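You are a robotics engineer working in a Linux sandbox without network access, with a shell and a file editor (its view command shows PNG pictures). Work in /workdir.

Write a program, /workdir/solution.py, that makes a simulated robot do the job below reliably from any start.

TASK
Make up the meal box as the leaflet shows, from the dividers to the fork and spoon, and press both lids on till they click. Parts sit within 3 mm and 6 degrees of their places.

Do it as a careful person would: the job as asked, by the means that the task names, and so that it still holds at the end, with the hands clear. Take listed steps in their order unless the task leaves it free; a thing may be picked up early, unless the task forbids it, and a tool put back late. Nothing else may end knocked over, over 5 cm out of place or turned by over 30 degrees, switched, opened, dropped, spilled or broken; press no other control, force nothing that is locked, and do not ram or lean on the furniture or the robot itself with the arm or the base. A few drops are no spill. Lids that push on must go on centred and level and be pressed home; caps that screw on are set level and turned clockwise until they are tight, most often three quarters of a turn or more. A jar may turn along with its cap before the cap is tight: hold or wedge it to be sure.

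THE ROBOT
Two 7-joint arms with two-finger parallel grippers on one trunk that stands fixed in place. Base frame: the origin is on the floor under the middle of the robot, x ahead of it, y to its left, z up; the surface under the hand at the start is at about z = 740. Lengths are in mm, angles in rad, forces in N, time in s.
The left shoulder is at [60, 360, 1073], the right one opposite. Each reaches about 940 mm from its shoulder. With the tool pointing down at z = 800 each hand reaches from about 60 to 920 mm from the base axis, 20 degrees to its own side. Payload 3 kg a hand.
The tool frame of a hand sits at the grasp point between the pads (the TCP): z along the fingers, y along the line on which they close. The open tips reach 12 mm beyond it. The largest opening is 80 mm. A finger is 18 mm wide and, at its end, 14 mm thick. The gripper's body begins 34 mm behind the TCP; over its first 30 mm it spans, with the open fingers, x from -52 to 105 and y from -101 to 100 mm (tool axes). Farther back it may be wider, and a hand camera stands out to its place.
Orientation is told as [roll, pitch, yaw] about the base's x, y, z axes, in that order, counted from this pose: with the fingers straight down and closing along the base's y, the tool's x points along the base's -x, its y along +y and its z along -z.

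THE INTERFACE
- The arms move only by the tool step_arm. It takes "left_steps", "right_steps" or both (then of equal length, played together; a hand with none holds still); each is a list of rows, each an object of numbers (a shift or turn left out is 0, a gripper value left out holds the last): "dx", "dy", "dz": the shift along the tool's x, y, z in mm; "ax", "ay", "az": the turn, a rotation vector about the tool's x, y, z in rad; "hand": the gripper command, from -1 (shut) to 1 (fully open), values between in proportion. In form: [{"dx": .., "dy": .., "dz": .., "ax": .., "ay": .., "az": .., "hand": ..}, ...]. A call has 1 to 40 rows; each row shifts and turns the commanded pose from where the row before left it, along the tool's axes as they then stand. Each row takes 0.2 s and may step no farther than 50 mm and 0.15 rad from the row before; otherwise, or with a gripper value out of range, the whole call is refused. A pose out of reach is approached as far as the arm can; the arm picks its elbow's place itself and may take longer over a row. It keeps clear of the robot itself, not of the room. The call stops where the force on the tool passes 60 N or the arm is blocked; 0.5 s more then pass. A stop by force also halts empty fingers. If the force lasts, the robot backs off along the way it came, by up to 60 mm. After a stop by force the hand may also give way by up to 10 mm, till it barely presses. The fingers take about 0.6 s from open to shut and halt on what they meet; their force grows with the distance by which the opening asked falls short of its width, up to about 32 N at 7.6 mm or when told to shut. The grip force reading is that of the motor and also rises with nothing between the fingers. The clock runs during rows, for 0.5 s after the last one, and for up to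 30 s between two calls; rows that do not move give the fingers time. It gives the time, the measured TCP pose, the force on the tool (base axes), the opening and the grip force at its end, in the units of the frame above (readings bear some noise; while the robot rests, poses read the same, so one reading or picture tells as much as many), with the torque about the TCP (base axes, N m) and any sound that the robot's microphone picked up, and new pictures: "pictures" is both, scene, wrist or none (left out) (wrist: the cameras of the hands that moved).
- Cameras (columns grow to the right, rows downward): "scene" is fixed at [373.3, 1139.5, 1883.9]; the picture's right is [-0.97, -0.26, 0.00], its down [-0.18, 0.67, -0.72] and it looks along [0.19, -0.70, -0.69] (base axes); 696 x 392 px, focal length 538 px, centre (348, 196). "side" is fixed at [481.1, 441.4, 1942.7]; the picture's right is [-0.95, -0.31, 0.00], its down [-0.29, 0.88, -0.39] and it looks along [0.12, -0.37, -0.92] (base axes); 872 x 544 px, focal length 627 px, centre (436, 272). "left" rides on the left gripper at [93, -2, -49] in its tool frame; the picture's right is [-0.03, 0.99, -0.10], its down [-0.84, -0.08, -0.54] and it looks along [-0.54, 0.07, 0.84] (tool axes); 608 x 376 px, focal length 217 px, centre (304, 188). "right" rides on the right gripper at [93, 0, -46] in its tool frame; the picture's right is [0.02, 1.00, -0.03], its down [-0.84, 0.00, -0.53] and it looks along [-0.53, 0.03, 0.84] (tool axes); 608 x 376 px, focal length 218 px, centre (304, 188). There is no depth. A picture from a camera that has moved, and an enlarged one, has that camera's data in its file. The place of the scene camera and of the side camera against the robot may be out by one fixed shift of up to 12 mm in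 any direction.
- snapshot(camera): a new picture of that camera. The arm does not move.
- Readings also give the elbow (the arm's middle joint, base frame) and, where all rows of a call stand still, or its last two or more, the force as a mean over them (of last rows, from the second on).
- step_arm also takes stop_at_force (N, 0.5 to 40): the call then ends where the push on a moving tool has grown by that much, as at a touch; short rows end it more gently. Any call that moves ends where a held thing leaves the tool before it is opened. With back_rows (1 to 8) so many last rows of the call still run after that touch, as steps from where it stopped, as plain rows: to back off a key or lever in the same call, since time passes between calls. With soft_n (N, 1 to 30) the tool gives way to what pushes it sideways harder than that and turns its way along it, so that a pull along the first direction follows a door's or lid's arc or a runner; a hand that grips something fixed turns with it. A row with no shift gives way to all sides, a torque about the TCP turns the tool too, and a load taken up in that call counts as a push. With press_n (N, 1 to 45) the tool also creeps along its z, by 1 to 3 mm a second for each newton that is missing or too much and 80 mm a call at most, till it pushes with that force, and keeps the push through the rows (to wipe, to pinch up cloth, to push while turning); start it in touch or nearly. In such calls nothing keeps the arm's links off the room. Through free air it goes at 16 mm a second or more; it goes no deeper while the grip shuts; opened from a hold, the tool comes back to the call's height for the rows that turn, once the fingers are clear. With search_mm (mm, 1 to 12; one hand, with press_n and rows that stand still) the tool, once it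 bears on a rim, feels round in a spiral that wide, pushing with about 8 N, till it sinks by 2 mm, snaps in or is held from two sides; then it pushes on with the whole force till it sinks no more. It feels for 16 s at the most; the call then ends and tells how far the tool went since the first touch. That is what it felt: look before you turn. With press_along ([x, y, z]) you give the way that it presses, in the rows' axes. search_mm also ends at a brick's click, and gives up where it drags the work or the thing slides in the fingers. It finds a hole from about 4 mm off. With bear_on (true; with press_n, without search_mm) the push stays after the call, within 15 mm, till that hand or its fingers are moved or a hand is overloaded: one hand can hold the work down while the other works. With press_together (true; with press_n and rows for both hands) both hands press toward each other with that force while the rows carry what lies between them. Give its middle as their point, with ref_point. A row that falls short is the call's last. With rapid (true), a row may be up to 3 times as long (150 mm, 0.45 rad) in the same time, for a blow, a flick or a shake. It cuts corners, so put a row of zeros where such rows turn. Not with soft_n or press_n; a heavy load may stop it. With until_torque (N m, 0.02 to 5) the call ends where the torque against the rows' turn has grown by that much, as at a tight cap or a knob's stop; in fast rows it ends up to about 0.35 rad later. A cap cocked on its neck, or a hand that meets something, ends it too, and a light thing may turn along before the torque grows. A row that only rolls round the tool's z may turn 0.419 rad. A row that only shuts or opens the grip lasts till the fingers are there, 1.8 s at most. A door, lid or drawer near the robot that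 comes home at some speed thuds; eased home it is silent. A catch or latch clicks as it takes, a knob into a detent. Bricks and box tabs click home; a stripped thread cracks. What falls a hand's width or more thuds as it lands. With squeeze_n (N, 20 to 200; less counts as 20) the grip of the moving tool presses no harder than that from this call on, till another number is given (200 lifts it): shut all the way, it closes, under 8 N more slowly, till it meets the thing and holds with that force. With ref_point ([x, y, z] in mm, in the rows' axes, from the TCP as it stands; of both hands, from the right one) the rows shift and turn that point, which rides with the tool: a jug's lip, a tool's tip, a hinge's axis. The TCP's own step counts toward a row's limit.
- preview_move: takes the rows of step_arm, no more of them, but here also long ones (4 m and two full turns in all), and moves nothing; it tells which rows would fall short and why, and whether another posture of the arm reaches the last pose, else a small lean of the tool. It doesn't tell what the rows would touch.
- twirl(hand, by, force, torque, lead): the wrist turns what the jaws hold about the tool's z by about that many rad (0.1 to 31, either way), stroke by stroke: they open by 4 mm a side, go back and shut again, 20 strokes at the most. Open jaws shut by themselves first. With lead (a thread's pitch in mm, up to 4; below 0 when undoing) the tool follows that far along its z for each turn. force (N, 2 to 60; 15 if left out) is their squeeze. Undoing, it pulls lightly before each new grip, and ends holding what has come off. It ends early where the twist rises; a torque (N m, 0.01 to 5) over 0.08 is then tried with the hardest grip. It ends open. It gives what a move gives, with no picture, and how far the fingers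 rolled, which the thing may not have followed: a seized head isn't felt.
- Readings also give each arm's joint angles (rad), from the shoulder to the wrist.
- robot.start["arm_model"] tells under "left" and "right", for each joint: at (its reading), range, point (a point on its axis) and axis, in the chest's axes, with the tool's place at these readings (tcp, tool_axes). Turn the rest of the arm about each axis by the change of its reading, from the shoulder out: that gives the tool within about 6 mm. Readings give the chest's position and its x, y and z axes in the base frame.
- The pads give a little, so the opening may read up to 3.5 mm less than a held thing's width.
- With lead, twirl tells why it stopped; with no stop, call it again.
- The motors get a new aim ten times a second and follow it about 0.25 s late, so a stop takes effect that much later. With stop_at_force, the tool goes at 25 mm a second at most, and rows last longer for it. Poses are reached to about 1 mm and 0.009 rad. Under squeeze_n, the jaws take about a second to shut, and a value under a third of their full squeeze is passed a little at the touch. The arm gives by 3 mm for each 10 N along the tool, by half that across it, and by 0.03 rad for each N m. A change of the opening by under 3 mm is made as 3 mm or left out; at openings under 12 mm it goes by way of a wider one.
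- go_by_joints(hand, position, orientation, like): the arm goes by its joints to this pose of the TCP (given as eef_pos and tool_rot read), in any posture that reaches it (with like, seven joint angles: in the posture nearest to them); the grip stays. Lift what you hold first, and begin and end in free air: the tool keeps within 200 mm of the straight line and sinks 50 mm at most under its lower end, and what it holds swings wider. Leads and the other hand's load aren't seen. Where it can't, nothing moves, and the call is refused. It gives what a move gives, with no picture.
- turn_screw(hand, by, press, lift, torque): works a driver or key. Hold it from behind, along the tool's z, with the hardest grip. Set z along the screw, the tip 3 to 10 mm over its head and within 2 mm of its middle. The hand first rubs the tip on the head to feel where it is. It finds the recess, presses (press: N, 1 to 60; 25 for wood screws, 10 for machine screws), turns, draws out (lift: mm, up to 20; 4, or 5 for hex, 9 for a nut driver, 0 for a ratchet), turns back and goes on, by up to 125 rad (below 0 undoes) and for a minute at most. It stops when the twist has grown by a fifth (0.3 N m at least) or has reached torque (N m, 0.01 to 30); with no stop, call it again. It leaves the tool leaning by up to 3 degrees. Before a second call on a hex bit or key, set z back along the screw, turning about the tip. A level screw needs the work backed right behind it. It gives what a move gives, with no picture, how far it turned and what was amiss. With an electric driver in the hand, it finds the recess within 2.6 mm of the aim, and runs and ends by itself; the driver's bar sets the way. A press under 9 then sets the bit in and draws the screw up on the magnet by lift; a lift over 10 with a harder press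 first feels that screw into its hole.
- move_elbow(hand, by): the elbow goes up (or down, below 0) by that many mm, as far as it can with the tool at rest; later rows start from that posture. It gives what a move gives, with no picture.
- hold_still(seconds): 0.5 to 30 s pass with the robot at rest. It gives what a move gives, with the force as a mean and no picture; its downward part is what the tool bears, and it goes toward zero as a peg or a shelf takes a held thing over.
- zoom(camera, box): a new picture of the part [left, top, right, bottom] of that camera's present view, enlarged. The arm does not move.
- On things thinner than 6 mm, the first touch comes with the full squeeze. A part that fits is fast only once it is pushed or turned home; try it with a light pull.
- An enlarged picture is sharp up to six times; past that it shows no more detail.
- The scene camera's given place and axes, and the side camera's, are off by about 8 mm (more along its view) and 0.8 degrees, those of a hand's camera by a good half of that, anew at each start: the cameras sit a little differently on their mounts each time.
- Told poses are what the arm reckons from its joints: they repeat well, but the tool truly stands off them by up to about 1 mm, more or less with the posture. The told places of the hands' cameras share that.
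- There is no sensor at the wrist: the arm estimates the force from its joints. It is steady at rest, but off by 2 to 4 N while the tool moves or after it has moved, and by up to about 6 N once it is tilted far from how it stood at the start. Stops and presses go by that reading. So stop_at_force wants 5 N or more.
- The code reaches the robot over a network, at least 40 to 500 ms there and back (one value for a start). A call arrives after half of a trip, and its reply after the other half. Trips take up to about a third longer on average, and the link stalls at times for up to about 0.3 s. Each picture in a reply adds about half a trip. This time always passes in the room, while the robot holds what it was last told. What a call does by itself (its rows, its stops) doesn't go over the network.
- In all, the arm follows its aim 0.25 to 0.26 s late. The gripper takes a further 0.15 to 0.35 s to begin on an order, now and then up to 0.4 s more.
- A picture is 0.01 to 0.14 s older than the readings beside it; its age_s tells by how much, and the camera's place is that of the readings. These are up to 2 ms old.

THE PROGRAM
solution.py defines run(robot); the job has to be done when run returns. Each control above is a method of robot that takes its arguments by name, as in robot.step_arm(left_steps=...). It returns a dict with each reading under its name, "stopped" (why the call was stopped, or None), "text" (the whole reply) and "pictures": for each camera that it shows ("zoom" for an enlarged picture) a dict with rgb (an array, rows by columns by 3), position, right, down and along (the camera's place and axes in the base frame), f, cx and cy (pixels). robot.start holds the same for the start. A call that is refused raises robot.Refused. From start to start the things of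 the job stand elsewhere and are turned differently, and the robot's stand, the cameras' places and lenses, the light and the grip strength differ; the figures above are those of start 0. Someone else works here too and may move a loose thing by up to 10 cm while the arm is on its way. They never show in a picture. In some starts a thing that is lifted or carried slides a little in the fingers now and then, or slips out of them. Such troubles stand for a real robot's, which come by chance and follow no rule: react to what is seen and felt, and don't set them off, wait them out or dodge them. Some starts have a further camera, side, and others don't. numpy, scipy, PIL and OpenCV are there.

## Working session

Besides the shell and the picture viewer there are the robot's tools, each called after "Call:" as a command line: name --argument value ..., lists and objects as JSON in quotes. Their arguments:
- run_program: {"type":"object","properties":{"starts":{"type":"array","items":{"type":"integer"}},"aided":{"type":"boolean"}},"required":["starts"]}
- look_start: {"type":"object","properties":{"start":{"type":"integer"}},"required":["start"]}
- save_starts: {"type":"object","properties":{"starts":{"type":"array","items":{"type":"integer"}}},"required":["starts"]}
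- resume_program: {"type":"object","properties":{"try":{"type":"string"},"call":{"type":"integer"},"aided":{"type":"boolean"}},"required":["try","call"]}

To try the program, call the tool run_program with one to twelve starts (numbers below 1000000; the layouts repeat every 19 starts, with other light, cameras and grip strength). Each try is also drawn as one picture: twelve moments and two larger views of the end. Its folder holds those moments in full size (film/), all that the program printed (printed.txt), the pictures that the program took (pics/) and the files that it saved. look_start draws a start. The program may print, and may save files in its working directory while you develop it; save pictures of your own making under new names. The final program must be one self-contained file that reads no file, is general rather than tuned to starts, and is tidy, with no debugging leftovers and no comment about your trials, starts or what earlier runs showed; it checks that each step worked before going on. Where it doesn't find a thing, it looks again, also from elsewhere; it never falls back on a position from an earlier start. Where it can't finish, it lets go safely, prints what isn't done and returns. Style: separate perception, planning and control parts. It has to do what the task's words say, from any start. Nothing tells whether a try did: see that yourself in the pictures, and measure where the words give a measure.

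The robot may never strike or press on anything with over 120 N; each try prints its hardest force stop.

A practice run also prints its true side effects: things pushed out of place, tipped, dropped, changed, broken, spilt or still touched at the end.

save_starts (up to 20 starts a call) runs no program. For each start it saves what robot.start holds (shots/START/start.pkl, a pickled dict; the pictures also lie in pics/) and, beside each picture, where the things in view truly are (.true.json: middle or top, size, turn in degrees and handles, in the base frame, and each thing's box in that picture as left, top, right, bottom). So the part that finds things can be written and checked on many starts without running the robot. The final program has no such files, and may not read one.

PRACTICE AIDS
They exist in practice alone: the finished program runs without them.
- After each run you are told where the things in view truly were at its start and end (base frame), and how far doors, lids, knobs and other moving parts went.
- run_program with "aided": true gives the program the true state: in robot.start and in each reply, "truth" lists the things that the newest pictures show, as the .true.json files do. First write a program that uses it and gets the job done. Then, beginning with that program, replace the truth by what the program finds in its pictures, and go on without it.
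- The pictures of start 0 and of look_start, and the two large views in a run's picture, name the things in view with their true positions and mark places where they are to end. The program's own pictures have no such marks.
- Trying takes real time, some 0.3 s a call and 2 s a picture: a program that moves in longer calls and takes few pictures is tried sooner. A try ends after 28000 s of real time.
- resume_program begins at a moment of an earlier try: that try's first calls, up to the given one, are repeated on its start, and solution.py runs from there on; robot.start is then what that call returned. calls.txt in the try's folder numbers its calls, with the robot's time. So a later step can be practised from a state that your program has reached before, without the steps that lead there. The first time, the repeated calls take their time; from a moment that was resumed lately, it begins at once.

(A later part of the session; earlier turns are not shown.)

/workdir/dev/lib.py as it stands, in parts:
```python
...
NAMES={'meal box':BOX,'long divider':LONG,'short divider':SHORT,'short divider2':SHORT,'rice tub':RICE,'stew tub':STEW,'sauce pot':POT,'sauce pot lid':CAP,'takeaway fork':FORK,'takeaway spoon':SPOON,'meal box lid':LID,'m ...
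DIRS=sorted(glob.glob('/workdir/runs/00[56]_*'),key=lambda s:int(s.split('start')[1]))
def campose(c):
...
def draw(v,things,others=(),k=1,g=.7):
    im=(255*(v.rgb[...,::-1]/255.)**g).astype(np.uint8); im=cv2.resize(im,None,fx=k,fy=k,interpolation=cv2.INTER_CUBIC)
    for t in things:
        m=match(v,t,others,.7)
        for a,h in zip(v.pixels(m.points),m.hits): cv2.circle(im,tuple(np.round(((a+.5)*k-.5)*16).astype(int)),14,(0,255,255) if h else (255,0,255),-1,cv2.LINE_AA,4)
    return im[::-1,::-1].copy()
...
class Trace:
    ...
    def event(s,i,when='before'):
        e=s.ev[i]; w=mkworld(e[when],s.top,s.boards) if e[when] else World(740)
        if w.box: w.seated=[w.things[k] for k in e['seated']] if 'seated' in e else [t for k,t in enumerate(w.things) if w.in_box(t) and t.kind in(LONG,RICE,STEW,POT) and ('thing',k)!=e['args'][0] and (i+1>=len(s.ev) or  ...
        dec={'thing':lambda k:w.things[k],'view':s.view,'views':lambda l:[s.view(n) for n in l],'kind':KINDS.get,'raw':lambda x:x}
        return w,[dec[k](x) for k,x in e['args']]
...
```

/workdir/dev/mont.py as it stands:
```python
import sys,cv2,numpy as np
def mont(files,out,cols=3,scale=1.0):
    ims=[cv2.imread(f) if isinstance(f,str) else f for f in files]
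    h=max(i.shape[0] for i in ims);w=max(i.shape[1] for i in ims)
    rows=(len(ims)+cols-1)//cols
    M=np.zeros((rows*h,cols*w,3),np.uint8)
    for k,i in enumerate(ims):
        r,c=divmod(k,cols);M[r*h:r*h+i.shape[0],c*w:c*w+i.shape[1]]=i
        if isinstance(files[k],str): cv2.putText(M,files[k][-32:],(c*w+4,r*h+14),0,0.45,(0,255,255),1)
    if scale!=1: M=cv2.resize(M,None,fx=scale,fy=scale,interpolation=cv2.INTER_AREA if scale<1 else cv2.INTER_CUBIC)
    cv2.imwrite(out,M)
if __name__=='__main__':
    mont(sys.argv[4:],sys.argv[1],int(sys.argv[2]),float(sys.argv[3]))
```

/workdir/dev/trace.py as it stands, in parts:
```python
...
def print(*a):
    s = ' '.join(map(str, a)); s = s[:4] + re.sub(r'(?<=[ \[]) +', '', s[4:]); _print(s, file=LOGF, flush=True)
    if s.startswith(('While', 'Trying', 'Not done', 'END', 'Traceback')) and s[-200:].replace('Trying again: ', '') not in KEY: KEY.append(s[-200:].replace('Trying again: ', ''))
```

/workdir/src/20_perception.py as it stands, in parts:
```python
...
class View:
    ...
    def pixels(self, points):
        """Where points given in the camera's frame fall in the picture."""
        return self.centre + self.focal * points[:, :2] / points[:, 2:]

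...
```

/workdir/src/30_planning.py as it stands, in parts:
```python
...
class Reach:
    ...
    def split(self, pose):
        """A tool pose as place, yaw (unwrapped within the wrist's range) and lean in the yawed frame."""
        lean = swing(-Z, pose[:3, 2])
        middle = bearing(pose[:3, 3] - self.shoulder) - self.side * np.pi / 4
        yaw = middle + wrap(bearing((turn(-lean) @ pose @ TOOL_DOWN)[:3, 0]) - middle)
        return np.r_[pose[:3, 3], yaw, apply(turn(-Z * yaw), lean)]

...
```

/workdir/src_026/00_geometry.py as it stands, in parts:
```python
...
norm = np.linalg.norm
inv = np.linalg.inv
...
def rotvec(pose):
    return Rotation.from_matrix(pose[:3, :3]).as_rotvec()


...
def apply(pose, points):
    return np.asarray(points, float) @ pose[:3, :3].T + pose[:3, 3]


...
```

Call:
run_program --starts '[23,36,55,19,33,24,26,27,29,30,31,32]' --aided true

```text
start 23: the program ran to its end; ended at 797 s after 439 calls; force stops 0; side effects: none; picture: runs/027_start23/film.png
truly, at the start (base frame, mm): meal box middle [790.0, 76.0, 755.0], turned -121.0 degrees; long divider middle [863.0, 360.0, 752.0], turned 98.0 degrees; short divider middle [763.0, 389.0, 761.0], turned 113.0 degrees; short divider middle [712.0, 359.0, 761.0], turned -71.0 degrees; rice tub middle [561.0, 265.0, 769.0], turned -85.0 degrees; stew tub middle [565.0, 367.0, 769.0], turned 87.0 degrees; sauce pot middle [679.0, 483.0, 765.0], turned -92.0 degrees; takeaway fork middle [693.0, -247.0, 765.0], turned 95.0 degrees; takeaway spoon middle [638.0, -365.0, 757.0], turned 101.0 degrees; sauce pot lid middle [576.0, 445.0, 755.0], turned -43.0 degrees; meal box lid middle [871.0, -329.0, 774.0], turned -157.0 degrees; divider board middle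 [668.0, 388.0, 749.0], turned -71.0 degrees; meal lid board middle [763.0, -250.0, 750.0], turned -86.0 degrees
truly, at the end (base frame, mm): meal box middle [723.0, 64.0, 755.0], turned -121.0 degrees; long divider middle [710.0, 73.0, 756.0], turned -121.0 degrees; short divider middle [738.0, 25.0, 756.0], turned -31.0 degrees; short divider middle [766.0, 72.0, 756.0], turned -31.0 degrees; rice tub middle [781.0, 97.0, 765.0], turned -121.0 degrees; stew tub middle [723.0, -3.0, 765.0], turned 60.0 degrees; sauce pot middle [750.0, 47.0, 760.0], turned -46.0 degrees; takeaway fork middle [695.0, 79.0, 750.0], turned -120.0 degrees; takeaway spoon middle [670.0, 96.0, 750.0], turned -121.0 degrees; sauce pot lid middle [750.0, 47.0, 776.0], turned -14.0 degrees; meal box lid middle [723.0, 64.0, 789.0], turned -121.0 degrees; divider board middle [671.0, 389.0, 749.0], turned -71.0 degrees; meal lid board middle [764.0, -250.0, 750.0], turned -86.0 degrees
the short divider is not where it was.
END f[-0.1 0.2] s[0.1 0.6] true [1.6 0.5] [-0.1 0.8] clicks 2 slides [1, 2]
END t 797.3 calls 439 views 136 cpu 62

start 36: the program ran to its end; ended at 687 s after 396 calls; force stops 0; side effects: none; picture: runs/027_start36/film.png
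truly, at the start (base frame, mm): meal box middle [754.0, -52.0, 757.0], turned -83.0 degrees; long divider middle [839.0, 458.0, 761.0], turned 98.0 degrees; short divider middle [819.0, 265.0, 763.0], turned 76.0 degrees; short divider middle [776.0, 294.0, 763.0], turned 70.0 degrees; rice tub middle [697.0, 308.0, 772.0], turned 97.0 degrees; stew tub middle [596.0, 200.0, 768.0], turned -12.0 degrees; sauce pot middle [754.0, 420.0, 767.0], turned -51.0 degrees; takeaway fork middle [650.0, -307.0, 763.0], turned -81.0 degrees; takeaway spoon middle [851.0, -184.0, 747.0], turned 154.0 degrees; sauce pot lid middle [611.0, 421.0, 754.0], turned 127.0 degrees; meal box lid middle [797.0, -404.0, 779.0], turned -86.0 degrees; divider board middle [764.0, 324.0, 751.0], turned -96.0 degrees; meal lid board middle [734.0, -318.0, 752.0], turned -95.0 degrees
truly, at the end (base frame, mm): meal box middle [697.0, -13.0, 757.0], turned -82.0 degrees; long divider middle [681.0, -15.0, 758.0], turned 97.0 degrees; short divider middle [726.0, 19.0, 758.0], turned 8.0 degrees; short divider middle [734.0, -35.0, 758.0], turned -172.0 degrees; rice tub middle [723.0, 49.0, 767.0], turned 98.0 degrees; stew tub middle [737.0, -66.0, 767.0], turned -82.0 degrees; sauce pot middle [729.0, -8.0, 763.0], turned -118.0 degrees; takeaway fork middle [665.0, -18.0, 752.0], turned -82.0 degrees; takeaway spoon middle [933.0, -160.0, 747.0], turned 155.0 degrees; sauce pot lid middle [729.0, -8.0, 779.0], turned 104.0 degrees; meal box lid middle [797.0, -404.0, 779.0], turned -86.0 degrees; meal lid board middle [734.0, -318.0, 752.0], turned -95.0 degrees; divider board middle [764.0, 324.0, 751.0], turned -96.0 degrees
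the spoon could not be taken where it lay.
the spoon is not where it was.
there is no way to touch the spoon.
Not done: spoon, box lid; repeated attempts did not succeed.
END f[-0.3 0.9] true [0.5 0.4] [178.4 277. ] clicks 1 slides [1, 1]
END t 687.4 calls 396 views 136 cpu 59

start 55: the program ran to its end; ended at 834 s after 423 calls; force stops 0; side effects: none; picture: runs/027_start55/film.png
truly, at the start (base frame, mm): meal box middle [754.0, -52.0, 757.0], turned -83.0 degrees; long divider middle [839.0, 458.0, 761.0], turned 98.0 degrees; short divider middle [819.0, 265.0, 763.0], turned 76.0 degrees; short divider middle [776.0, 294.0, 763.0], turned 70.0 degrees; rice tub middle [697.0, 308.0, 772.0], turned 97.0 degrees; stew tub middle [596.0, 200.0, 768.0], turned -12.0 degrees; sauce pot middle [754.0, 420.0, 767.0], turned -51.0 degrees; takeaway fork middle [650.0, -307.0, 763.0], turned -81.0 degrees; takeaway spoon middle [847.0, -195.0, 751.0], turned 150.0 degrees; sauce pot lid middle [612.0, 421.0, 754.0], turned 127.0 degrees; meal box lid middle [797.0, -404.0, 779.0], turned -86.0 degrees; divider board middle [764.0, 324.0, 751.0], turned -96.0 degrees; meal lid board middle [734.0, -318.0, 752.0], turned -95.0 degrees
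truly, at the end (base frame, mm): meal box middle [694.0, -11.0, 757.0], turned -83.0 degrees; long divider middle [679.0, -13.0, 758.0], turned 97.0 degrees; short divider middle [724.0, 20.0, 758.0], turned 7.0 degrees; short divider middle [730.0, -35.0, 758.0], turned -173.0 degrees; rice tub middle [720.0, 51.0, 767.0], turned 97.0 degrees; stew tub middle [735.0, -66.0, 767.0], turned -83.0 degrees; sauce pot middle [727.0, -7.0, 763.0], turned -123.0 degrees; takeaway fork middle [662.0, -16.0, 752.0], turned -83.0 degrees; takeaway spoon middle [631.0, -19.0, 752.0], turned -83.0 degrees; sauce pot lid middle [727.0, -7.0, 779.0], turned 108.0 degrees; meal box lid middle [694.0, -11.0, 792.0], turned 97.0 degrees; meal lid board middle [736.0, -318.0, 752.0], turned -95.0 degrees; divider board middle [764.0, 324.0, 751.0], turned -96.0 degrees
END f[0.6 -0.3] s[-0.3 0. ] true [1.1 0.5] [0.3 0.3] clicks 2 slides [1, 1]
END t 833.4 calls 423 views 133 cpu 62

start 19: the program ran to its end; ended at 792 s after 423 calls; force stops 0; side effects: none; picture: runs/027_start19/film.png
truly, at the start (base frame, mm): meal box middle [696.0, -69.0, 755.0], turned -15.0 degrees; long divider middle [902.0, 164.0, 761.0], turned -99.0 degrees; short divider middle [837.0, 213.0, 761.0], turned 77.0 degrees; short divider middle [786.0, 215.0, 761.0], turned 98.0 degrees; rice tub middle [700.0, 271.0, 771.0], turned -153.0 degrees; stew tub middle [655.0, 162.0, 771.0], turned 42.0 degrees; sauce pot middle [774.0, 347.0, 766.0], turned 79.0 degrees; takeaway fork middle [652.0, -330.0, 764.0], turned -87.0 degrees; takeaway spoon middle [538.0, -353.0, 745.0], turned -97.0 degrees; sauce pot lid middle [660.0, 409.0, 752.0], turned -114.0 degrees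; meal box lid middle [782.0, -345.0, 778.0], turned 98.0 degrees; divider board middle [781.0, 260.0, 748.0], turned -99.0 degrees; meal lid board middle [709.0, -332.0, 749.0], turned -96.0 degrees
truly, at the end (base frame, mm): meal box middle [712.0, -48.0, 755.0], turned 65.0 degrees; long divider middle [726.0, -55.0, 756.0], turned -115.0 degrees; short divider middle [666.0, -60.0, 756.0], turned -25.0 degrees; short divider middle [692.0, -6.0, 756.0], turned 154.0 degrees; rice tub middle [652.0, -89.0, 766.0], turned -115.0 degrees; stew tub middle [706.0, 24.0, 766.0], turned 65.0 degrees; sauce pot middle [678.0, -32.0, 761.0], turned 129.0 degrees; takeaway fork middle [743.0, -62.0, 749.0], turned 65.0 degrees; takeaway spoon middle [773.0, -77.0, 749.0], turned 65.0 degrees; sauce pot lid middle [678.0, -32.0, 778.0], turned 14.0 degrees; meal box lid middle [712.0, -48.0, 792.0], turned -115.0 degrees; meal lid board middle [709.0, -332.0, 749.0], turned -96.0 degrees; divider board middle [782.0, 260.0, 748.0], turned -99.0 degrees
the pot lid slipped out of the fingers.
END f[-0.6 0.1] s[-0.6 0.6] true [0.4 0.9] [-0.5 0.3] clicks 2 slides [1, 1]
END t 791.6 calls 423 views 137 cpu 63

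start 33: the program ran to its end; ended at 884 s after 424 calls; force stops 0; side effects: none; picture: runs/027_start33/film.png
truly, at the start (base frame, mm): meal box middle [780.0, -85.0, 745.0], turned -3.0 degrees; long divider middle [888.0, 296.0, 752.0], turned 93.0 degrees; short divider middle [842.0, 251.0, 752.0], turned 93.0 degrees; short divider middle [775.0, 261.0, 752.0], turned 81.0 degrees; rice tub middle [615.0, 377.0, 761.0], turned -136.0 degrees; stew tub middle [657.0, 146.0, 757.0], turned 83.0 degrees; sauce pot middle [810.0, 372.0, 756.0], turned -103.0 degrees; takeaway fork middle [722.0, -374.0, 753.0], turned -82.0 degrees; takeaway spoon middle [640.0, -443.0, 742.0], turned -72.0 degrees; sauce pot lid middle [689.0, 365.0, 746.0], turned 52.0 degrees; meal box lid middle [926.0, -394.0, 767.0], turned -180.0 degrees; divider board middle [759.0, 290.0, 739.0], turned -87.0 degrees; meal lid board middle [802.0, -376.0, 739.0], turned -85.0 degrees
truly, at the end (base frame, mm): meal box middle [708.0, -15.0, 745.0], turned 6.0 degrees; long divider middle [710.0, -30.0, 747.0], turned 6.0 degrees; short divider middle [733.0, 22.0, 747.0], turned 96.0 degrees; short divider middle [676.0, 16.0, 747.0], turned -84.0 degrees; rice tub middle [645.0, 13.0, 756.0], turned -174.0 degrees; stew tub middle [765.0, 26.0, 756.0], turned 6.0 degrees; sauce pot middle [703.0, 20.0, 751.0], turned -97.0 degrees; takeaway fork middle [713.0, -48.0, 741.0], turned 6.0 degrees; takeaway spoon middle [715.0, -80.0, 740.0], turned 6.0 degrees; sauce pot lid middle [703.0, 20.0, 768.0], turned 45.0 degrees; meal box lid middle [708.0, -15.0, 781.0], turned -174.0 degrees; meal lid board middle [798.0, -377.0, 739.0], turned -85.0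 degrees; divider board middle [759.0, 290.0, 739.0], turned -87.0 degrees
the fingers met something on the way to the spoon.
END f[0.2 -0.6] s[0.4 -0.5] true [1.5 0.1] [0.2 -0.3] clicks 2 slides [1, 1]
END t 884.3 calls 424 views 134 cpu 62

start 24: the program ran to its end; ended at 868 s after 400 calls; force stops 0; side effects: none; picture: runs/027_start24/film.png
truly, at the start (base frame, mm): meal box middle [807.0, -132.0, 752.0], turned 144.0 degrees; long divider middle [915.0, 180.0, 758.0], turned 52.0 degrees; short divider middle [814.0, 94.0, 758.0], turned 83.0 degrees; short divider middle [752.0, 116.0, 758.0], turned 94.0 degrees; rice tub middle [618.0, 182.0, 768.0], turned 139.0 degrees; stew tub middle [630.0, 64.0, 768.0], turned -171.0 degrees; sauce pot middle [616.0, 277.0, 763.0], turned -87.0 degrees; takeaway fork middle [646.0, -435.0, 759.0], turned 84.0 degrees; takeaway spoon middle [553.0, -320.0, 743.0], turned 47.0 degrees; sauce pot lid middle [777.0, 323.0, 743.0], turned -179.0 degrees; meal box lid middle [793.0, -394.0, 774.0], turned -13.0 degrees; divider board middle [749.0, 155.0, 745.0], turned -98.0 degrees; meal lid board middle [715.0, -442.0, 745.0], turned -96.0 degrees
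truly, at the end (base frame, mm): meal box middle [679.0, -102.0, 752.0], turned 4.0 degrees; long divider middle [680.0, -119.0, 753.0], turned 4.0 degrees; short divider middle [706.0, -64.0, 753.0], turned -86.0 degrees; short divider middle [646.0, -68.0, 753.0], turned 94.0 degrees; rice tub middle [612.0, -71.0, 763.0], turned 4.0 degrees; stew tub middle [740.0, -62.0, 763.0], turned -176.0 degrees; sauce pot middle [675.0, -66.0, 758.0], turned -82.0 degrees; takeaway fork middle [683.0, -139.0, 746.0], turned 4.0 degrees; takeaway spoon middle [684.0, -171.0, 746.0], turned 5.0 degrees; sauce pot lid middle [675.0, -66.0, 775.0], turned 141.0 degrees; meal box lid middle [679.0, -102.0, 789.0], turned 4.0 degrees; meal lid board middle [715.0, -442.0, 745.0], turned -96.0 degrees
END f[0.7 -0.9] s[1.2 0.5] true [1.4 -1.7] [0.2 -0.2] clicks 2 slides [1, 1]
END t 867.3 calls 400 views 127 cpu 60

start 26: the program ran to its end; ended at 695 s after 419 calls; force stops 0; side effects: none; picture: runs/027_start26/film.png
truly, at the start (base frame, mm): meal box middle [782.0, -23.0, 755.0], turned 98.0 degrees; long divider middle [864.0, 280.0, 760.0], turned 6.0 degrees; short divider middle [793.0, 209.0, 761.0], turned 107.0 degrees; short divider middle [733.0, 183.0, 761.0], turned 104.0 degrees; rice tub middle [649.0, 117.0, 770.0], turned -78.0 degrees; stew tub middle [615.0, 199.0, 770.0], turned -70.0 degrees; sauce pot middle [778.0, 361.0, 766.0], turned 10.0 degrees; takeaway fork middle [653.0, -300.0, 765.0], turned 88.0 degrees; takeaway spoon middle [615.0, -393.0, 758.0], turned -82.0 degrees; sauce pot lid middle [554.0, 265.0, 755.0], turned -28.0 degrees; meal box lid middle [842.0, -297.0, 777.0], turned 91.0 degrees; divider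 board middle [705.0, 226.0, 749.0], turned -73.0 degrees; meal lid board middle [728.0, -299.0, 750.0], turned -83.0 degrees
truly, at the end (base frame, mm): meal box middle [706.0, -32.0, 755.0], turned 98.0 degrees; long divider middle [722.0, -30.0, 757.0], turned -82.0 degrees; short divider middle [669.0, -10.0, 757.0], turned -172.0 degrees; short divider middle [677.0, -65.0, 757.0], turned -172.0 degrees; rice tub middle [681.0, -96.0, 766.0], turned -81.0 degrees; stew tub middle [664.0, 21.0, 766.0], turned -81.0 degrees; sauce pot middle [671.0, -37.0, 761.0], turned -55.0 degrees; takeaway fork middle [739.0, -27.0, 750.0], turned 98.0 degrees; takeaway spoon middle [768.0, -24.0, 750.0], turned 99.0 degrees; sauce pot lid middle [671.0, -37.0, 777.0], turned -78.0 degrees; meal box lid middle [706.0, -32.0, 790.0], turned -82.0 degrees; meal lid board middle [728.0, -299.0, 750.0], turned -83.0 degrees; divider board middle [705.0, 226.0, 749.0], turned -73.0 degrees
the stew tub slipped out of the fingers.
END f[0. -0.2] s[-0.6 1.3] true [0.4 -0.6] [-0.7 1.2] clicks 2 slides [1, 1]
END t 695.3 calls 419 views 137 cpu 63

start 27: the program ran to its end; ended at 803 s after 398 calls; force stops 0; side effects: none; picture: runs/027_start27/film.png
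truly, at the start (base frame, mm): meal box middle [799.0, -57.0, 752.0], turned -95.0 degrees; long divider middle [859.0, 241.0, 759.0], turned 94.0 degrees; short divider middle [793.0, 176.0, 759.0], turned 95.0 degrees; short divider middle [735.0, 195.0, 759.0], turned 86.0 degrees; rice tub middle [580.0, 117.0, 769.0], turned 177.0 degrees; stew tub middle [674.0, 179.0, 769.0], turned 1.0 degrees; sauce pot middle [566.0, 267.0, 764.0], turned 5.0 degrees; takeaway fork middle [662.0, -349.0, 758.0], turned 103.0 degrees; takeaway spoon middle [601.0, -301.0, 757.0], turned 98.0 degrees; sauce pot lid middle [668.0, 388.0, 742.0], turned -131.0 degrees; meal box lid middle [861.0, -293.0, 774.0], turned 3.0 degrees; meal lid board middle [735.0, -341.0, 744.0], turned -89.0 degrees; divider board middle [714.0, 231.0, 745.0], turned -86.0 degrees
truly, at the end (base frame, mm): meal box middle [674.0, -60.0, 752.0], turned 5.0 degrees; long divider middle [676.0, -77.0, 753.0], turned -175.0 degrees; short divider middle [639.0, -24.0, 753.0], turned 96.0 degrees; short divider middle [703.0, -18.0, 753.0], turned 95.0 degrees; rice tub middle [603.0, -27.0, 764.0], turned -175.0 degrees; stew tub middle [738.0, -15.0, 764.0], turned 5.0 degrees; sauce pot middle [670.0, -20.0, 758.0], turned 4.0 degrees; takeaway fork middle [678.0, -97.0, 746.0], turned 5.0 degrees; takeaway spoon middle [681.0, -132.0, 746.0], turned 6.0 degrees; sauce pot lid middle [670.0, -20.0, 777.0], turned 145.0 degrees; meal box lid middle [674.0, -60.0, 793.0], turned 5.0 degrees; meal lid board middle [735.0, -341.0, 744.0], turned -89.0 degrees; divider board middle [712.0, 231.0, 745.0], turned -86.0 degrees
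END f[-0.1 0.4] s[0.6 0.5] true [0.8 0.4] [0.7 0.7] clicks 2 slides [1, 1]
END t 802.8 calls 398 views 127 cpu 68

start 29: the program ran to its end; ended at 768 s after 423 calls; force stops 0; side effects: none; picture: runs/027_start29/film.png
truly, at the start (base frame, mm): meal box middle [782.0, 130.0, 761.0], turned 32.0 degrees; long divider middle [762.0, 485.0, 768.0], turned -154.0 degrees; short divider middle [737.0, 391.0, 768.0], turned 105.0 degrees; short divider middle [704.0, 372.0, 768.0], turned 110.0 degrees; rice tub middle [520.0, 292.0, 778.0], turned -140.0 degrees; stew tub middle [568.0, 381.0, 778.0], turned 90.0 degrees; sauce pot middle [652.0, 507.0, 773.0], turned 64.0 degrees; takeaway fork middle [748.0, -162.0, 766.0], turned -97.0 degrees; takeaway spoon middle [644.0, -154.0, 759.0], turned -114.0 degrees; sauce pot lid middle [550.0, 502.0, 762.0], turned -106.0 degrees; meal box lid middle [916.0, -147.0, 784.0], turned 175.0 degrees; divider board middle [639.0, 411.0, 754.0], turned -74.0 degrees
truly, at the end (base frame, mm): meal box middle [689.0, 93.0, 761.0], turned 20.0 degrees; long divider middle [694.0, 76.0, 763.0], turned -160.0 degrees; short divider middle [705.0, 139.0, 763.0], turned 109.0 degrees; short divider middle [647.0, 118.0, 763.0], turned 109.0 degrees; rice tub middle [614.0, 106.0, 773.0], turned -160.0 degrees; stew tub middle [738.0, 151.0, 773.0], turned 19.0 degrees; sauce pot middle [675.0, 128.0, 768.0], turned 72.0 degrees; takeaway fork middle [704.0, 58.0, 756.0], turned 19.0 degrees; takeaway spoon middle [712.0, 28.0, 756.0], turned 20.0 degrees; sauce pot lid middle [675.0, 128.0, 786.0], turned -102.0 degrees; meal box lid middle [689.0, 93.0, 800.0], turned -160.0 degrees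; divider board middle [638.0, 411.0, 754.0], turned -74.0 degrees
the box slipped out of the fingers.
END f[0.9 -1.2] s[0.3 1.2] true [2.1 -1.5] [-0.6 1.9] clicks 2 slides [1, 1]
END t 767.5 calls 423 views 133 cpu 73

start 30: the program ran to its end; ended at 825 s after 425 calls; force stops 0; side effects: none; picture: runs/027_start30/film.png
truly, at the start (base frame, mm): meal box middle [818.0, -140.0, 746.0], turned 3.0 degrees; long divider middle [883.0, 135.0, 752.0], turned -52.0 degrees; short divider middle [828.0, 67.0, 752.0], turned 70.0 degrees; short divider middle [773.0, 99.0, 752.0], turned 73.0 degrees; rice tub middle [702.0, 159.0, 761.0], turned 76.0 degrees; stew tub middle [601.0, 18.0, 753.0], turned -51.0 degrees; sauce pot middle [771.0, 241.0, 756.0], turned -30.0 degrees; takeaway fork middle [634.0, -488.0, 756.0], turned 88.0 degrees; takeaway spoon middle [547.0, -551.0, 749.0], turned 54.0 degrees; sauce pot lid middle [617.0, 247.0, 745.0], turned -34.0 degrees; meal box lid middle [794.0, -463.0, 769.0], turned -47.0 degrees; divider board middle [754.0, 151.0, 740.0], turned -107.0 degrees; meal lid board middle [704.0, -488.0, 741.0], turned -92.0 degrees
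truly, at the end (base frame, mm): meal box middle [639.0, -140.0, 746.0], turned -7.0 degrees; long divider middle [637.0, -156.0, 747.0], turned -7.0 degrees; short divider middle [616.0, -102.0, 747.0], turned -97.0 degrees; short divider middle [672.0, -110.0, 747.0], turned -97.0 degrees; rice tub middle [583.0, -98.0, 756.0], turned -7.0 degrees; stew tub middle [704.0, -113.0, 756.0], turned -7.0 degrees; sauce pot middle [643.0, -106.0, 752.0], turned -38.0 degrees; takeaway fork middle [636.0, -174.0, 741.0], turned -6.0 degrees; takeaway spoon middle [631.0, -205.0, 741.0], turned -7.0 degrees; sauce pot lid middle [643.0, -105.0, 769.0], turned 6.0 degrees; meal box lid middle [639.0, -140.0, 782.0], turned -7.0 degrees; meal lid board middle [702.0, -486.0, 741.0], turned -93.0 degrees
truly, parts that move: brown carton back bottom flap turns from 90 (shut) to 0 (open) degrees: 0 at the start, 0 to 0 on the way, 0 at the end
the pot lid is not where it was.
the fingers met something on the way to the spoon.
END f[-0.7 -0.3] s[0.1 -1. ] true [1.2 -0.5] [-0. -0.1] clicks 2 slides [1, 1]
END t 824.6 calls 425 views 136 cpu 67

start 31: the program ran to its end; ended at 741 s after 397 calls; force stops 0; side effects: none; picture: runs/027_start31/film.png
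truly, at the start (base frame, mm): meal box middle [820.0, 125.0, 760.0], turned -33.0 degrees; long divider middle [800.0, 425.0, 766.0], turned 108.0 degrees; short divider middle [767.0, 368.0, 766.0], turned 108.0 degrees; short divider middle [697.0, 339.0, 766.0], turned 109.0 degrees; rice tub middle [585.0, 338.0, 775.0], turned -114.0 degrees; stew tub middle [569.0, 237.0, 775.0], turned -129.0 degrees; sauce pot middle [698.0, 492.0, 770.0], turned -91.0 degrees; takeaway fork middle [771.0, -264.0, 766.0], turned -97.0 degrees; takeaway spoon middle [718.0, -232.0, 765.0], turned 103.0 degrees; sauce pot lid middle [612.0, 499.0, 757.0], turned -75.0 degrees; meal box lid middle [929.0, -329.0, 781.0], turned 156.0 degrees
truly, at the end (base frame, mm): meal box middle [718.0, 91.0, 760.0], turned -33.0 degrees; long divider middle [709.0, 77.0, 761.0], turned 147.0 degrees; short divider middle [762.0, 105.0, 761.0], turned -123.0 degrees; short divider middle [713.0, 136.0, 761.0], turned -124.0 degrees; rice tub middle [685.0, 154.0, 770.0], turned -33.0 degrees; stew tub middle [789.0, 87.0, 770.0], turned -33.0 degrees; sauce pot middle [738.0, 119.0, 765.0], turned -106.0 degrees; takeaway fork middle [699.0, 63.0, 755.0], turned -33.0 degrees; takeaway spoon middle [681.0, 37.0, 754.0], turned -33.0 degrees; sauce pot lid middle [738.0, 119.0, 782.0], turned -153.0 degrees; meal box lid middle [718.0, 91.0, 796.0], turned 147.0 degrees; divider board middle [674.0, 383.0, 753.0], turned -72.0 degrees
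END f[0.1 0.4] s[0.6 0.4] true [-0.7 0.4] [-1.6 1.1] clicks 2 slides [1, 1]
END t 740.6 calls 397 views 127 cpu 60

start 32: the program ran to its end; ended at 1408 s after 767 calls; force stops 0; side effects: none; picture: runs/027_start32/film.png
truly, at the start (base frame, mm): meal box middle [760.0, -25.0, 760.0], turned 108.0 degrees; long divider middle [890.0, 308.0, 767.0], turned 77.0 degrees; short divider middle [833.0, 210.0, 767.0], turned 93.0 degrees; short divider middle [764.0, 213.0, 767.0], turned 94.0 degrees; rice tub middle [614.0, 254.0, 777.0], turned 101.0 degrees; stew tub middle [563.0, 146.0, 777.0], turned 119.0 degrees; sauce pot middle [777.0, 368.0, 771.0], turned 123.0 degrees; takeaway fork middle [625.0, -358.0, 769.0], turned 94.0 degrees; takeaway spoon middle [567.0, -301.0, 761.0], turned 103.0 degrees; sauce pot lid middle [674.0, 436.0, 750.0], turned 86.0 degrees; meal box lid middle [834.0, -297.0, 783.0], turned 48.0 degrees; meal lid board middle [705.0, -349.0, 753.0], turned -84.0 degrees; divider board middle [723.0, 258.0, 753.0], turned -86.0 degrees
truly, at the end (base frame, mm): meal box middle [702.0, -50.0, 760.0], turned 107.0 degrees; long divider middle [719.0, -45.0, 761.0], turned -73.0 degrees; short divider middle [674.0, -91.0, 761.0], turned -163.0 degrees; short divider middle [655.0, -31.0, 761.0], turned -163.0 degrees; rice tub middle [683.0, -126.0, 771.0], turned 108.0 degrees; stew tub middle [644.0, 5.0, 771.0], turned 107.0 degrees; sauce pot middle [664.0, -60.0, 766.0], turned 65.0 degrees; takeaway fork middle [736.0, -38.0, 754.0], turned 107.0 degrees; takeaway spoon middle [771.0, -30.0, 754.0], turned 107.0 degrees; sauce pot lid middle [664.0, -60.0, 785.0], turned 60.0 degrees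; meal box lid middle [702.0, -50.0, 799.0], turned 107.0 degrees; meal lid board middle [707.0, -349.0, 753.0], turned -84.0 degrees; divider board middle [723.0, 258.0, 753.0], turned -86.0 degrees
the fingers met something on the way to the spoon.
END f[-0.2 1. ] s[0.3 -0.3] true [1.5 1.3] [-1. 0.7] clicks 2 slides [2, 1]
END t 1408.0 calls 767 views 206 cpu 92
```

```bash
cd /workdir/runs; awk '/take spoon/{f=1} f' 027_start36/trace.txt | cut -c1-140 | head -26; echo; grep -E "^#|MISFIT|Trying" 027_start32/trace.txt | cut -c1-80 | awk '{printf "%s; ", $0} END{print ""}' | cut -c1-3000; echo; awk '/take long/{f=1} /hand_over/{exit} f' 027_start23/trace.txt | grep -v "match_up\|measure_load\|measure box" | cut -c1-150; echo;  awk '/take box/{f=1} /take long/{exit} f' 027_start29/trace.txt | cut -c1-170
```

```text
#320 take spoon[851.2 -185. 747.7]
   
#320 slide spoon[851.2 -185. 747.7]
   #324 r stop_8 z767.3 F[1 0 -1] g0.0 
   #325 r stop_8 z757.4 F[-1 0 3] g0.0 
   lowered to -1.8 [-0.2 0.7 1.8 -0. -0. 0. ]
   #327 r stop_15 z757.5 F[2 -7 4] g0.0 
Trying again: the spoon could not be taken where it lay.
  E70 measure spoon[826.2 -141.7 747.7] -> False d[0. -0. 0. 0. 0. 0.] | spoon:0/217,4/153
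Trying again: the spoon is not where it was.
#333 search spoon[826.2 -141.7 747.7]
  E71 identify ['spoon[826.2 -141.7 747.7]'] -> spoon[933.3 -160.5 747.7] | 
  E72 refind spoon[933.3 -160.5 747.7] -> True d[-104.3 30.3 1.2 -0.6 -0.5 -1.4] | 
  E73 measure spoon[933.1 -160.3 747.6] -> True d[0.2 -0.1 0.1 -0.8 0.3 -0. ] | spoon:94/180,81/232
#343 take spoon[933.1 -160.3 747.6]
   
#343 slide spoon[933.1 -160.3 747.6]
Trying again: there is no way to touch the spoon.
  E74 measure spoon[933.2 -160.4 747.5] -> True d[-0.1 -0. 0.2 -0.2 -0.1 0. ] | spoon:84/232,95/185
#347 take spoon[933.2 -160.4 747.5]
   
#347 slide spoon[933.2 -160.4 747.5]
Trying again: there is no way to touch the spoon.
  E75 measure spoon[933.2 -160.3 748.1] -> True d[0. 0.2 -0.6 0.3 -0.2 -0.1] | spoon:94/200,81/147
#351 take spoon[933.2 -160.3 748.1]
   

#39 take box[759.6 -23.6 759.9]; #47 set_down left; #60 take long divider[890. 308.7 765.8]; #67 put left; MISFIT long divider [-1.1 0.5 -1. ] [0.8 0.2 -0.2]; #89 take short divider[832.6 209.6 765.9]; #95 put left; MISFIT short divider [-2.3 0.1 -1. ] [0.2 0.1 0.3]; #117 take short divider[763.8 212.6 766. ]; #123 put left; MISFIT short divider [0. -0.1 -1. ] [-0.5 0.2 0.3]; #145 take rice tub[614.1 254.5 776.5]; #151 put left; MISFIT rice tub [-0.9 0.8 -0.4] [-0.2 -0.1 1. ]; #173 take stew tub[562.8 146.1 776.4]; #179 put left; MISFIT stew tub [0.3 -0.3 -0.6] [-0.3 0. -0. ]; #201 take sauce pot[776.5 368.3 770.7]; #207 put left; MISFIT sauce pot [0.1 -0.7 -0.2] [-0.1 -0.1 0. ]; #233 take pot lid[674. 435.8 749.2]; #240 put left; MISFIT pot lid [1.3 -0.7 0. ] [0.2 0.4 -0. ]; #257 press_on pot lid[645.5 -55.8 785.1]; MISFIT pot lid [1.6 -0.1 -1.3] [0.2 0.3 -0. ]; #277 take fork[624.8 -357.7 769.5]; #284 put right; MISFIT fork [-0.2 -6.9 -0.7] [-0.8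 -0.6 0. ]; #302 slide fork[724.5 -30.8 754.3] 2.00; MISFIT fork [-0.2 0.8 0.6] [0. -0.7 0.4]; #318 take spoon[566.9 -299.3 762.8]; #324 put right; MISFIT spoon [0.6 3.4 0. ] [-3.4 -0.8 -0.1]; #344 slide spoon[747.9 -22.2 755. ] 2.00; MISFIT spoon [0.2 0.1 -0.5] [-8.5 -0.1 -0.7]; #356 slide spoon[751.6 -21.7 754.5] 2.00; MISFIT spoon [0.4 -0. -0.4] [-9. 0.1 -0.7]; #368 slide spoon[751.5 -21.4 754.6] 3.20; MISFIT spoon [0.4 1.2 -0.3] [-8.4 -0.2 -0.4]; #379 slide spoon[750.3 -21.5 754.7] 3.20; MISFIT spoon [0.2 0.8 -0.4] [-8.9 -0.2 -0.2]; #390 slide spoon[750.6 -21.7 754.6] 5.12; MISFIT spoon [0.3 1.1 -0.7] [-8.9 -0. -0.2]; #401 slide spoon[750.7 -21.8 754.3] 8.19; MISFIT spoon [0.6 1.5 -0.2] [-7.4 -0.2 -0.1]; #412 slide spoon[750.2 -21.4 754.8] 13.11; MISFIT spoon [0.4 3. -0.1] [-8.2 -0.2 0. ]; #423 slide spoon[748.7 -22.1 754.9] 20.97; MISFIT spoon [0.3 4.4 -0. ] [-7.8 -0.3 -0.1]; #434 slide spoon[747.8 -22.3 754.9] 33.55; MISFIT spoon [-0.9 11.8 -0.2] [-8.6 -0.3 -0.3]; #446 slide spoon[744.9 -24.4 754.8] 13.42; MISFIT spoon [-0.1 3.2 0.1] [-6.8 -0.3 -0.2]; #458 slide spoon[752.9 -20.7 755.1] 13.42; MISFIT spoon [-0.4 2.4 -0.1] [-7.5 -0.2 -0.2]; #469 slide spoon[753.7 -20.7 754.9] 21.47; MISFIT spoon [-0.6 4.9 -0.2] [-7.7 -0.2 -0.1]; MISFIT spoon [-0.7 4.9 -0.2] [-8. -0.2 -0.2]; #484 take spoon[751.8 -21.8 754.8]; #490 put right; MISFIT spoon [-0. 3.1 -0.5] [-3.5 -0.8 -0.3]; #508 slide spoon[752.9 -20.5 754.5] 2.00; MISFIT spoon [-0.3 0.5 -0.1] [-7.3 -0.2 -0.8]; #520 slide spoon[755.9 -19.8 754.9] 2.00; MISFIT spoon [-0.1 -0.6 -0.6] [-8.1 -0. -0.8]; #531 slide spoon[757.1 -19.3 754.4] 3.20; MISFIT spoon [0.3 1.1 -0.2] [-8.7 0.1 -0.4]; #542 slide spoon[755. -19.4 754.8] 3.20; MISFIT spoon [0.2 1. -0.5] [-9.7 -0. -0.5]; #553 slide spoon[755.3 -19.3 754.5] 5.12; MISFIT spoon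 [0.3 0.3 0.1] [-7.4 -0.1 -0.3]; #565 slide spoon[755.9 -19.1 755. ] 8.19; MISFIT spoon [-0.5 1.6 0.1] [-5.7 -0.3 -0.1]; #576 slide spoon[755. -20.1 755.1] 8.19; MISFIT spoon [-0.4 2.1 -0. ] [-7.7 -0.1 -0.2]; #587 slide spoon[754.5 -20.

#59 take long divider[863.2 360.4 751.8]
   pick left [0. 1.4 24.4] z[-0.0, -0.07, -1.0] open 17 cost 3.9
  E18 missing long divider[863.2 360.4 751.8] -> d[0. 0. -0. -0. -0. 0.] | long :84/132 short:44/25 short:100/87
   #63 l stop_8 z765.5 F[0 1 0] g17.2 
   #64 l squee200 z765.6 F[0 1 0] g1.5 
#65 put left
   #73 l stop_8 z803.0 F[-1 1 2] g1.5 
   #74 l stop_8 z796.5 F[0 1 0] g1.5 
   #75 l stop_8 z773.1 F[0 1 0] g1.5 
   #76 l stop_8 z769.1 F[0 1 3] g1.5 
   lowered to -0.3 [0.1 -0.1 0.3 0.1 -0.1 -0.1]
   #77 l squee200 z768.1 F[1 1 0] g16.5 
  E22 measure long divider[707.8 73.4 755.8] -> True d[-0.2 0.4 0.5 -0.3 0.1 0. ] | long :87/136,87/135
MISFIT long divider [-0. 0.7 0.3] [-0.2 0.2 0.2]
  E23 measure short divider[712.3 359.4 760. ] -> True d[0.7 -0.1 -2.4 -0. -1.5 0.5] | short:74/195,76/133
#87 take short divider[712.3 359.4 760. ]
   pick left [0. 0. 23.5] z[0.0, 0.0, -1.0] open 15 cost 0.0
  E24 missing short divider[712.3 359.4 760. ] -> d[0. 0. 0. 0. -0. -0.] | short:98/60 short:86/69 rice :78/54 stew :100/35 sauce:0/0 pot l:0/0
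   #92 l stop_8 z773.1 F[0 0 1] g15.0 
   #93 l squee200 z773.1 F[1 0 1] g1.5 
#94 put left
   #102 l stop_8 z802.6 F[-1 1 0] g1.5 
   #103 l stop_8 z795.9 F[1 1 -1] g1.5 
   #104 l stop_8 z770.4 F[2 0 1] g1.5 
   #105 l stop_8 z768.4 F[1 1 3] g1.5 
   lowered to 0.0 [0.3 -0.3 -0. -0.1 0.1 0. ]
   #106 l squee200 z768.4 F[1 0 1] g16.5 
  E28 measure short divider[762. 72.2 756. ] -> True d[0.4 0.2 0.2 0.4 0.5 -0.2] | short:93/55,92/59
MISFIT short divider [-1. -0.4 0.5] [-0.3 -0.4 -0.2]
  E29 measure short divider[763.9 389.9 761.1] -> False d[0. 0. 0. -0. -0. 0.] | short:58/185,19/124
Trying again: the short divider is not where it was.
#116 search short divider[763.9 389.9 761.1]
  E30 identify ['short divider[763.9 389.9 761.1]'] -> short divider[775.3 394.3 750.8] | 
  E31 refind short divider[775.3 394.3 750.8] -> True d[0.2 -0.8 1.1 89.6 -2.1 0.3] | 
  E32 measure short divider[775.2 394.1 749.8] -> True d[-0.1 -1. -0.1 -0.2 -0.1 -0.1] | short:94/142,83/162
#126 take short divider[775.2 394.1 749.8]
   pick left [35. 10.6 11.4] z[0.0, -1.0, -0.0] open 35 cost 11.9
  E33 missing short divider[775.2 394.1 749.8] -> d[0. 0. 0. -0. 0. -0.] | short:98/52 sauce:78/117
   #131 l stop_8 z761.2 F[-1 0 3] g35.5 
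   #132 l squee200 z761.2 F[-1 0 4] g21.8 

#40 take box[781.6 130.1 761.1]
   pick left [0. 92.2 20.8] z[0.0, 0.0, -1.0] open 15 cost 0.0
  E15 missing box[781.6 130.1 761.1] -> d[0. 0. 0. 0. 0. 0.] | box:95/204
   #44 l stop_8 z766.9 F[-1 0 2] g15.2 
   #45 l squee200 z766.9 F[-1 0 2] g3.0 
   #47 l z795.8 F[-1 -1 0] g0.0 stopped in row 3 (left hand): the held thing left the tool; the commanded pose is now the measured one 
Trying again: the box slipped out of the fingers.
#48 search box[697.2 91.5 790.3]
  E16 refind_box -> True | 
  E17 refind box[767.9 123.7 761.1] -> True d[76.1 15. -29.4 0.2 0.1 15.5] | 
  E18 measure box[767.8 123.6 761.1] -> True d[-0.1 -0. -0. 0. 0. -0.2] | box:78/295,99/316
#58 take box[767.8 123.6 761.1]
   pick left [0. 92.2 20.8] z[0.0, 0.0, -1.0] open 15 cost 0.0
  E19 missing box[767.8 123.6 761.1] -> d[-0. 0. 0. 0. 0. 0.] | box:88/203
   #62 l stop_8 z766.7 F[-1 -1 1] g15.2 
   #63 l squee200 z766.7 F[-1 0 2] g3.0 
#65 set_down left
   #66 l stop_8 z766.6 F[0 -2 1] g3.0 
   #67 l squee200 z765.7 F[0 -2 2] g16.0 
  E20 measure box[687.8 94.1 761.1] -> True d[0. 0.1 -0. -0. 0. -0.1] | box:81/341,99/280
  E21 measure long divider[761.7 486. 767.9] -> True d[0.5 -0.1 -0.7 0.3 -0.7 -0.1] | long :97/266,94/196
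```

```bash
cd /workdir/dev && cat > rolls.py <<'E'
from lib import *
for d in sorted(glob.glob('/workdir/runs/'+sys.argv[1].replace('_','_start'))):
    t=Trace(d); out=[]
    for i,e in enumerate(t.ev):
        if e['name']=='measure' and e['after'][e['args'][0][1]][0]=='spoon':
            P=e['after'][e['args'][0][1]][1]; B=e['after'][0][1]
            if norm((P-B)[:2,3])>100: continue
            tr=[x for n in e['args'][1][1] for x in t.views[n][5] or [] if 'spoon' in x['name']]
            out.append(f"{np.degrees(rotvec(inv(B)@P)[0]):.0f}|{tr[-1].get('tilt',0) if tr else '?'}")
    print(d.split('/')[-1],*out)
E
python3 rolls.py '02[67]_*'; grep -n "measure spoon" ../runs/027_start32/trace.txt | sed -n '2,4p' | cut -c1-140
```

```text
026_start10 -1|0 -1|0 -1|0
026_start11 -1|0 -1|0 -1|0
026_start17
026_start19 -1|0 -0|0 -1|0
026_start20 -1|0 -1|0 -1|0 -1|0 -3|0
026_start21 -3|0 -3|0 -1|0 -3|0
026_start22 -3|0 -1|0 -1|0 -1|0
026_start23 -3|0 -3|0 -2|0 -1|0
026_start25 -3|0 -2|0 -2|0 -2|0
026_start28 -5|0 -3|0 -3|0
026_start33 -1|0 -2|0 -2|0
026_start55
027_start19 -3|0 -2|0 -1|0
027_start23 0|0 -2|0 -2|0 -2|0
027_start24 -1|0 -1|0 -1|0
027_start26 -3|0 -3|0 -3|0
027_start27 -2|0 -3|0 -3|0
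027_start29 -1|0 -2|0 -2|0
027_start30 -2|0 -1|0 -1|0
027_start31 0|0 -1|0 -1|0
027_start32 -3|0 -9|0 -9|0 -8|0 -9|0 -9|0 -7|0 -8|0 -8|0 -9|0 -7|0 -8|0 -8|0 -8|0 -3|0 -7|0 -8|0 -9|0 -10|0 -7|0 -6|0 -8|0 -7|0 -8|0 -10|0 -8|0 -7|0 -8|0 -2|0 -4|0 -2|0 -2|0 -3|0
027_start33 -1|0 -2|0 -2|0
027_start36
027_start55 -1|0 -2|0 -1|0
201:  E76 measure spoon[747.9 -22.2 755. ] -> True d[-0.4 -0.9 -2.3 -3.6 -0.5 -0.3] | spoon:88/104,69/85
209:  E78 measure spoon[751.6 -21.7 754.5] -> True d[0.2 -0.9 -0.5 -5.1 0.7 -0.6] | spoon:84/112,76/94
217:  E80 measure spoon[751.5 -21.4 754.6] -> True d[0.4 -1.1 -0.1 -0.4 0.3 -0.7] | spoon:79/111,78/97
```

```bash
cd /workdir/dev && cat > t_y.py <<'E'
from lib import *
ims=[]
for r,i in (('027_start32',80),('027_start32',76),('026_start28',None)):
    t=Trace(r)
    if i is None: i=[k for k,e in enumerate(t.ev) if e['name']=='measure' and e['before'][e['args'][0][1]][0]=='spoon'][1]
    w,a=t.event(i,'after'); sp=a[0]
    for v in a[1]:
        im=draw(v,[sp],w.things,k=3)[::-1,::-1]; c=(v.pixels(apply(inv(v.camera),sp.skin)).mean(0)*3).astype(int)
        im=cv2.copyMakeBorder(im,400,400,400,400,0)[c[1]+400-210:c[1]+400+210,c[0]:c[0]+800]; ims.append(im[::-1,::-1])
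cv2.imwrite('/workdir/view/a.png',np.vstack([np.hstack(ims[k:k+2]) for k in (0,2,4)]))
E
python3 t_y.py
```

```text
(no output)
```

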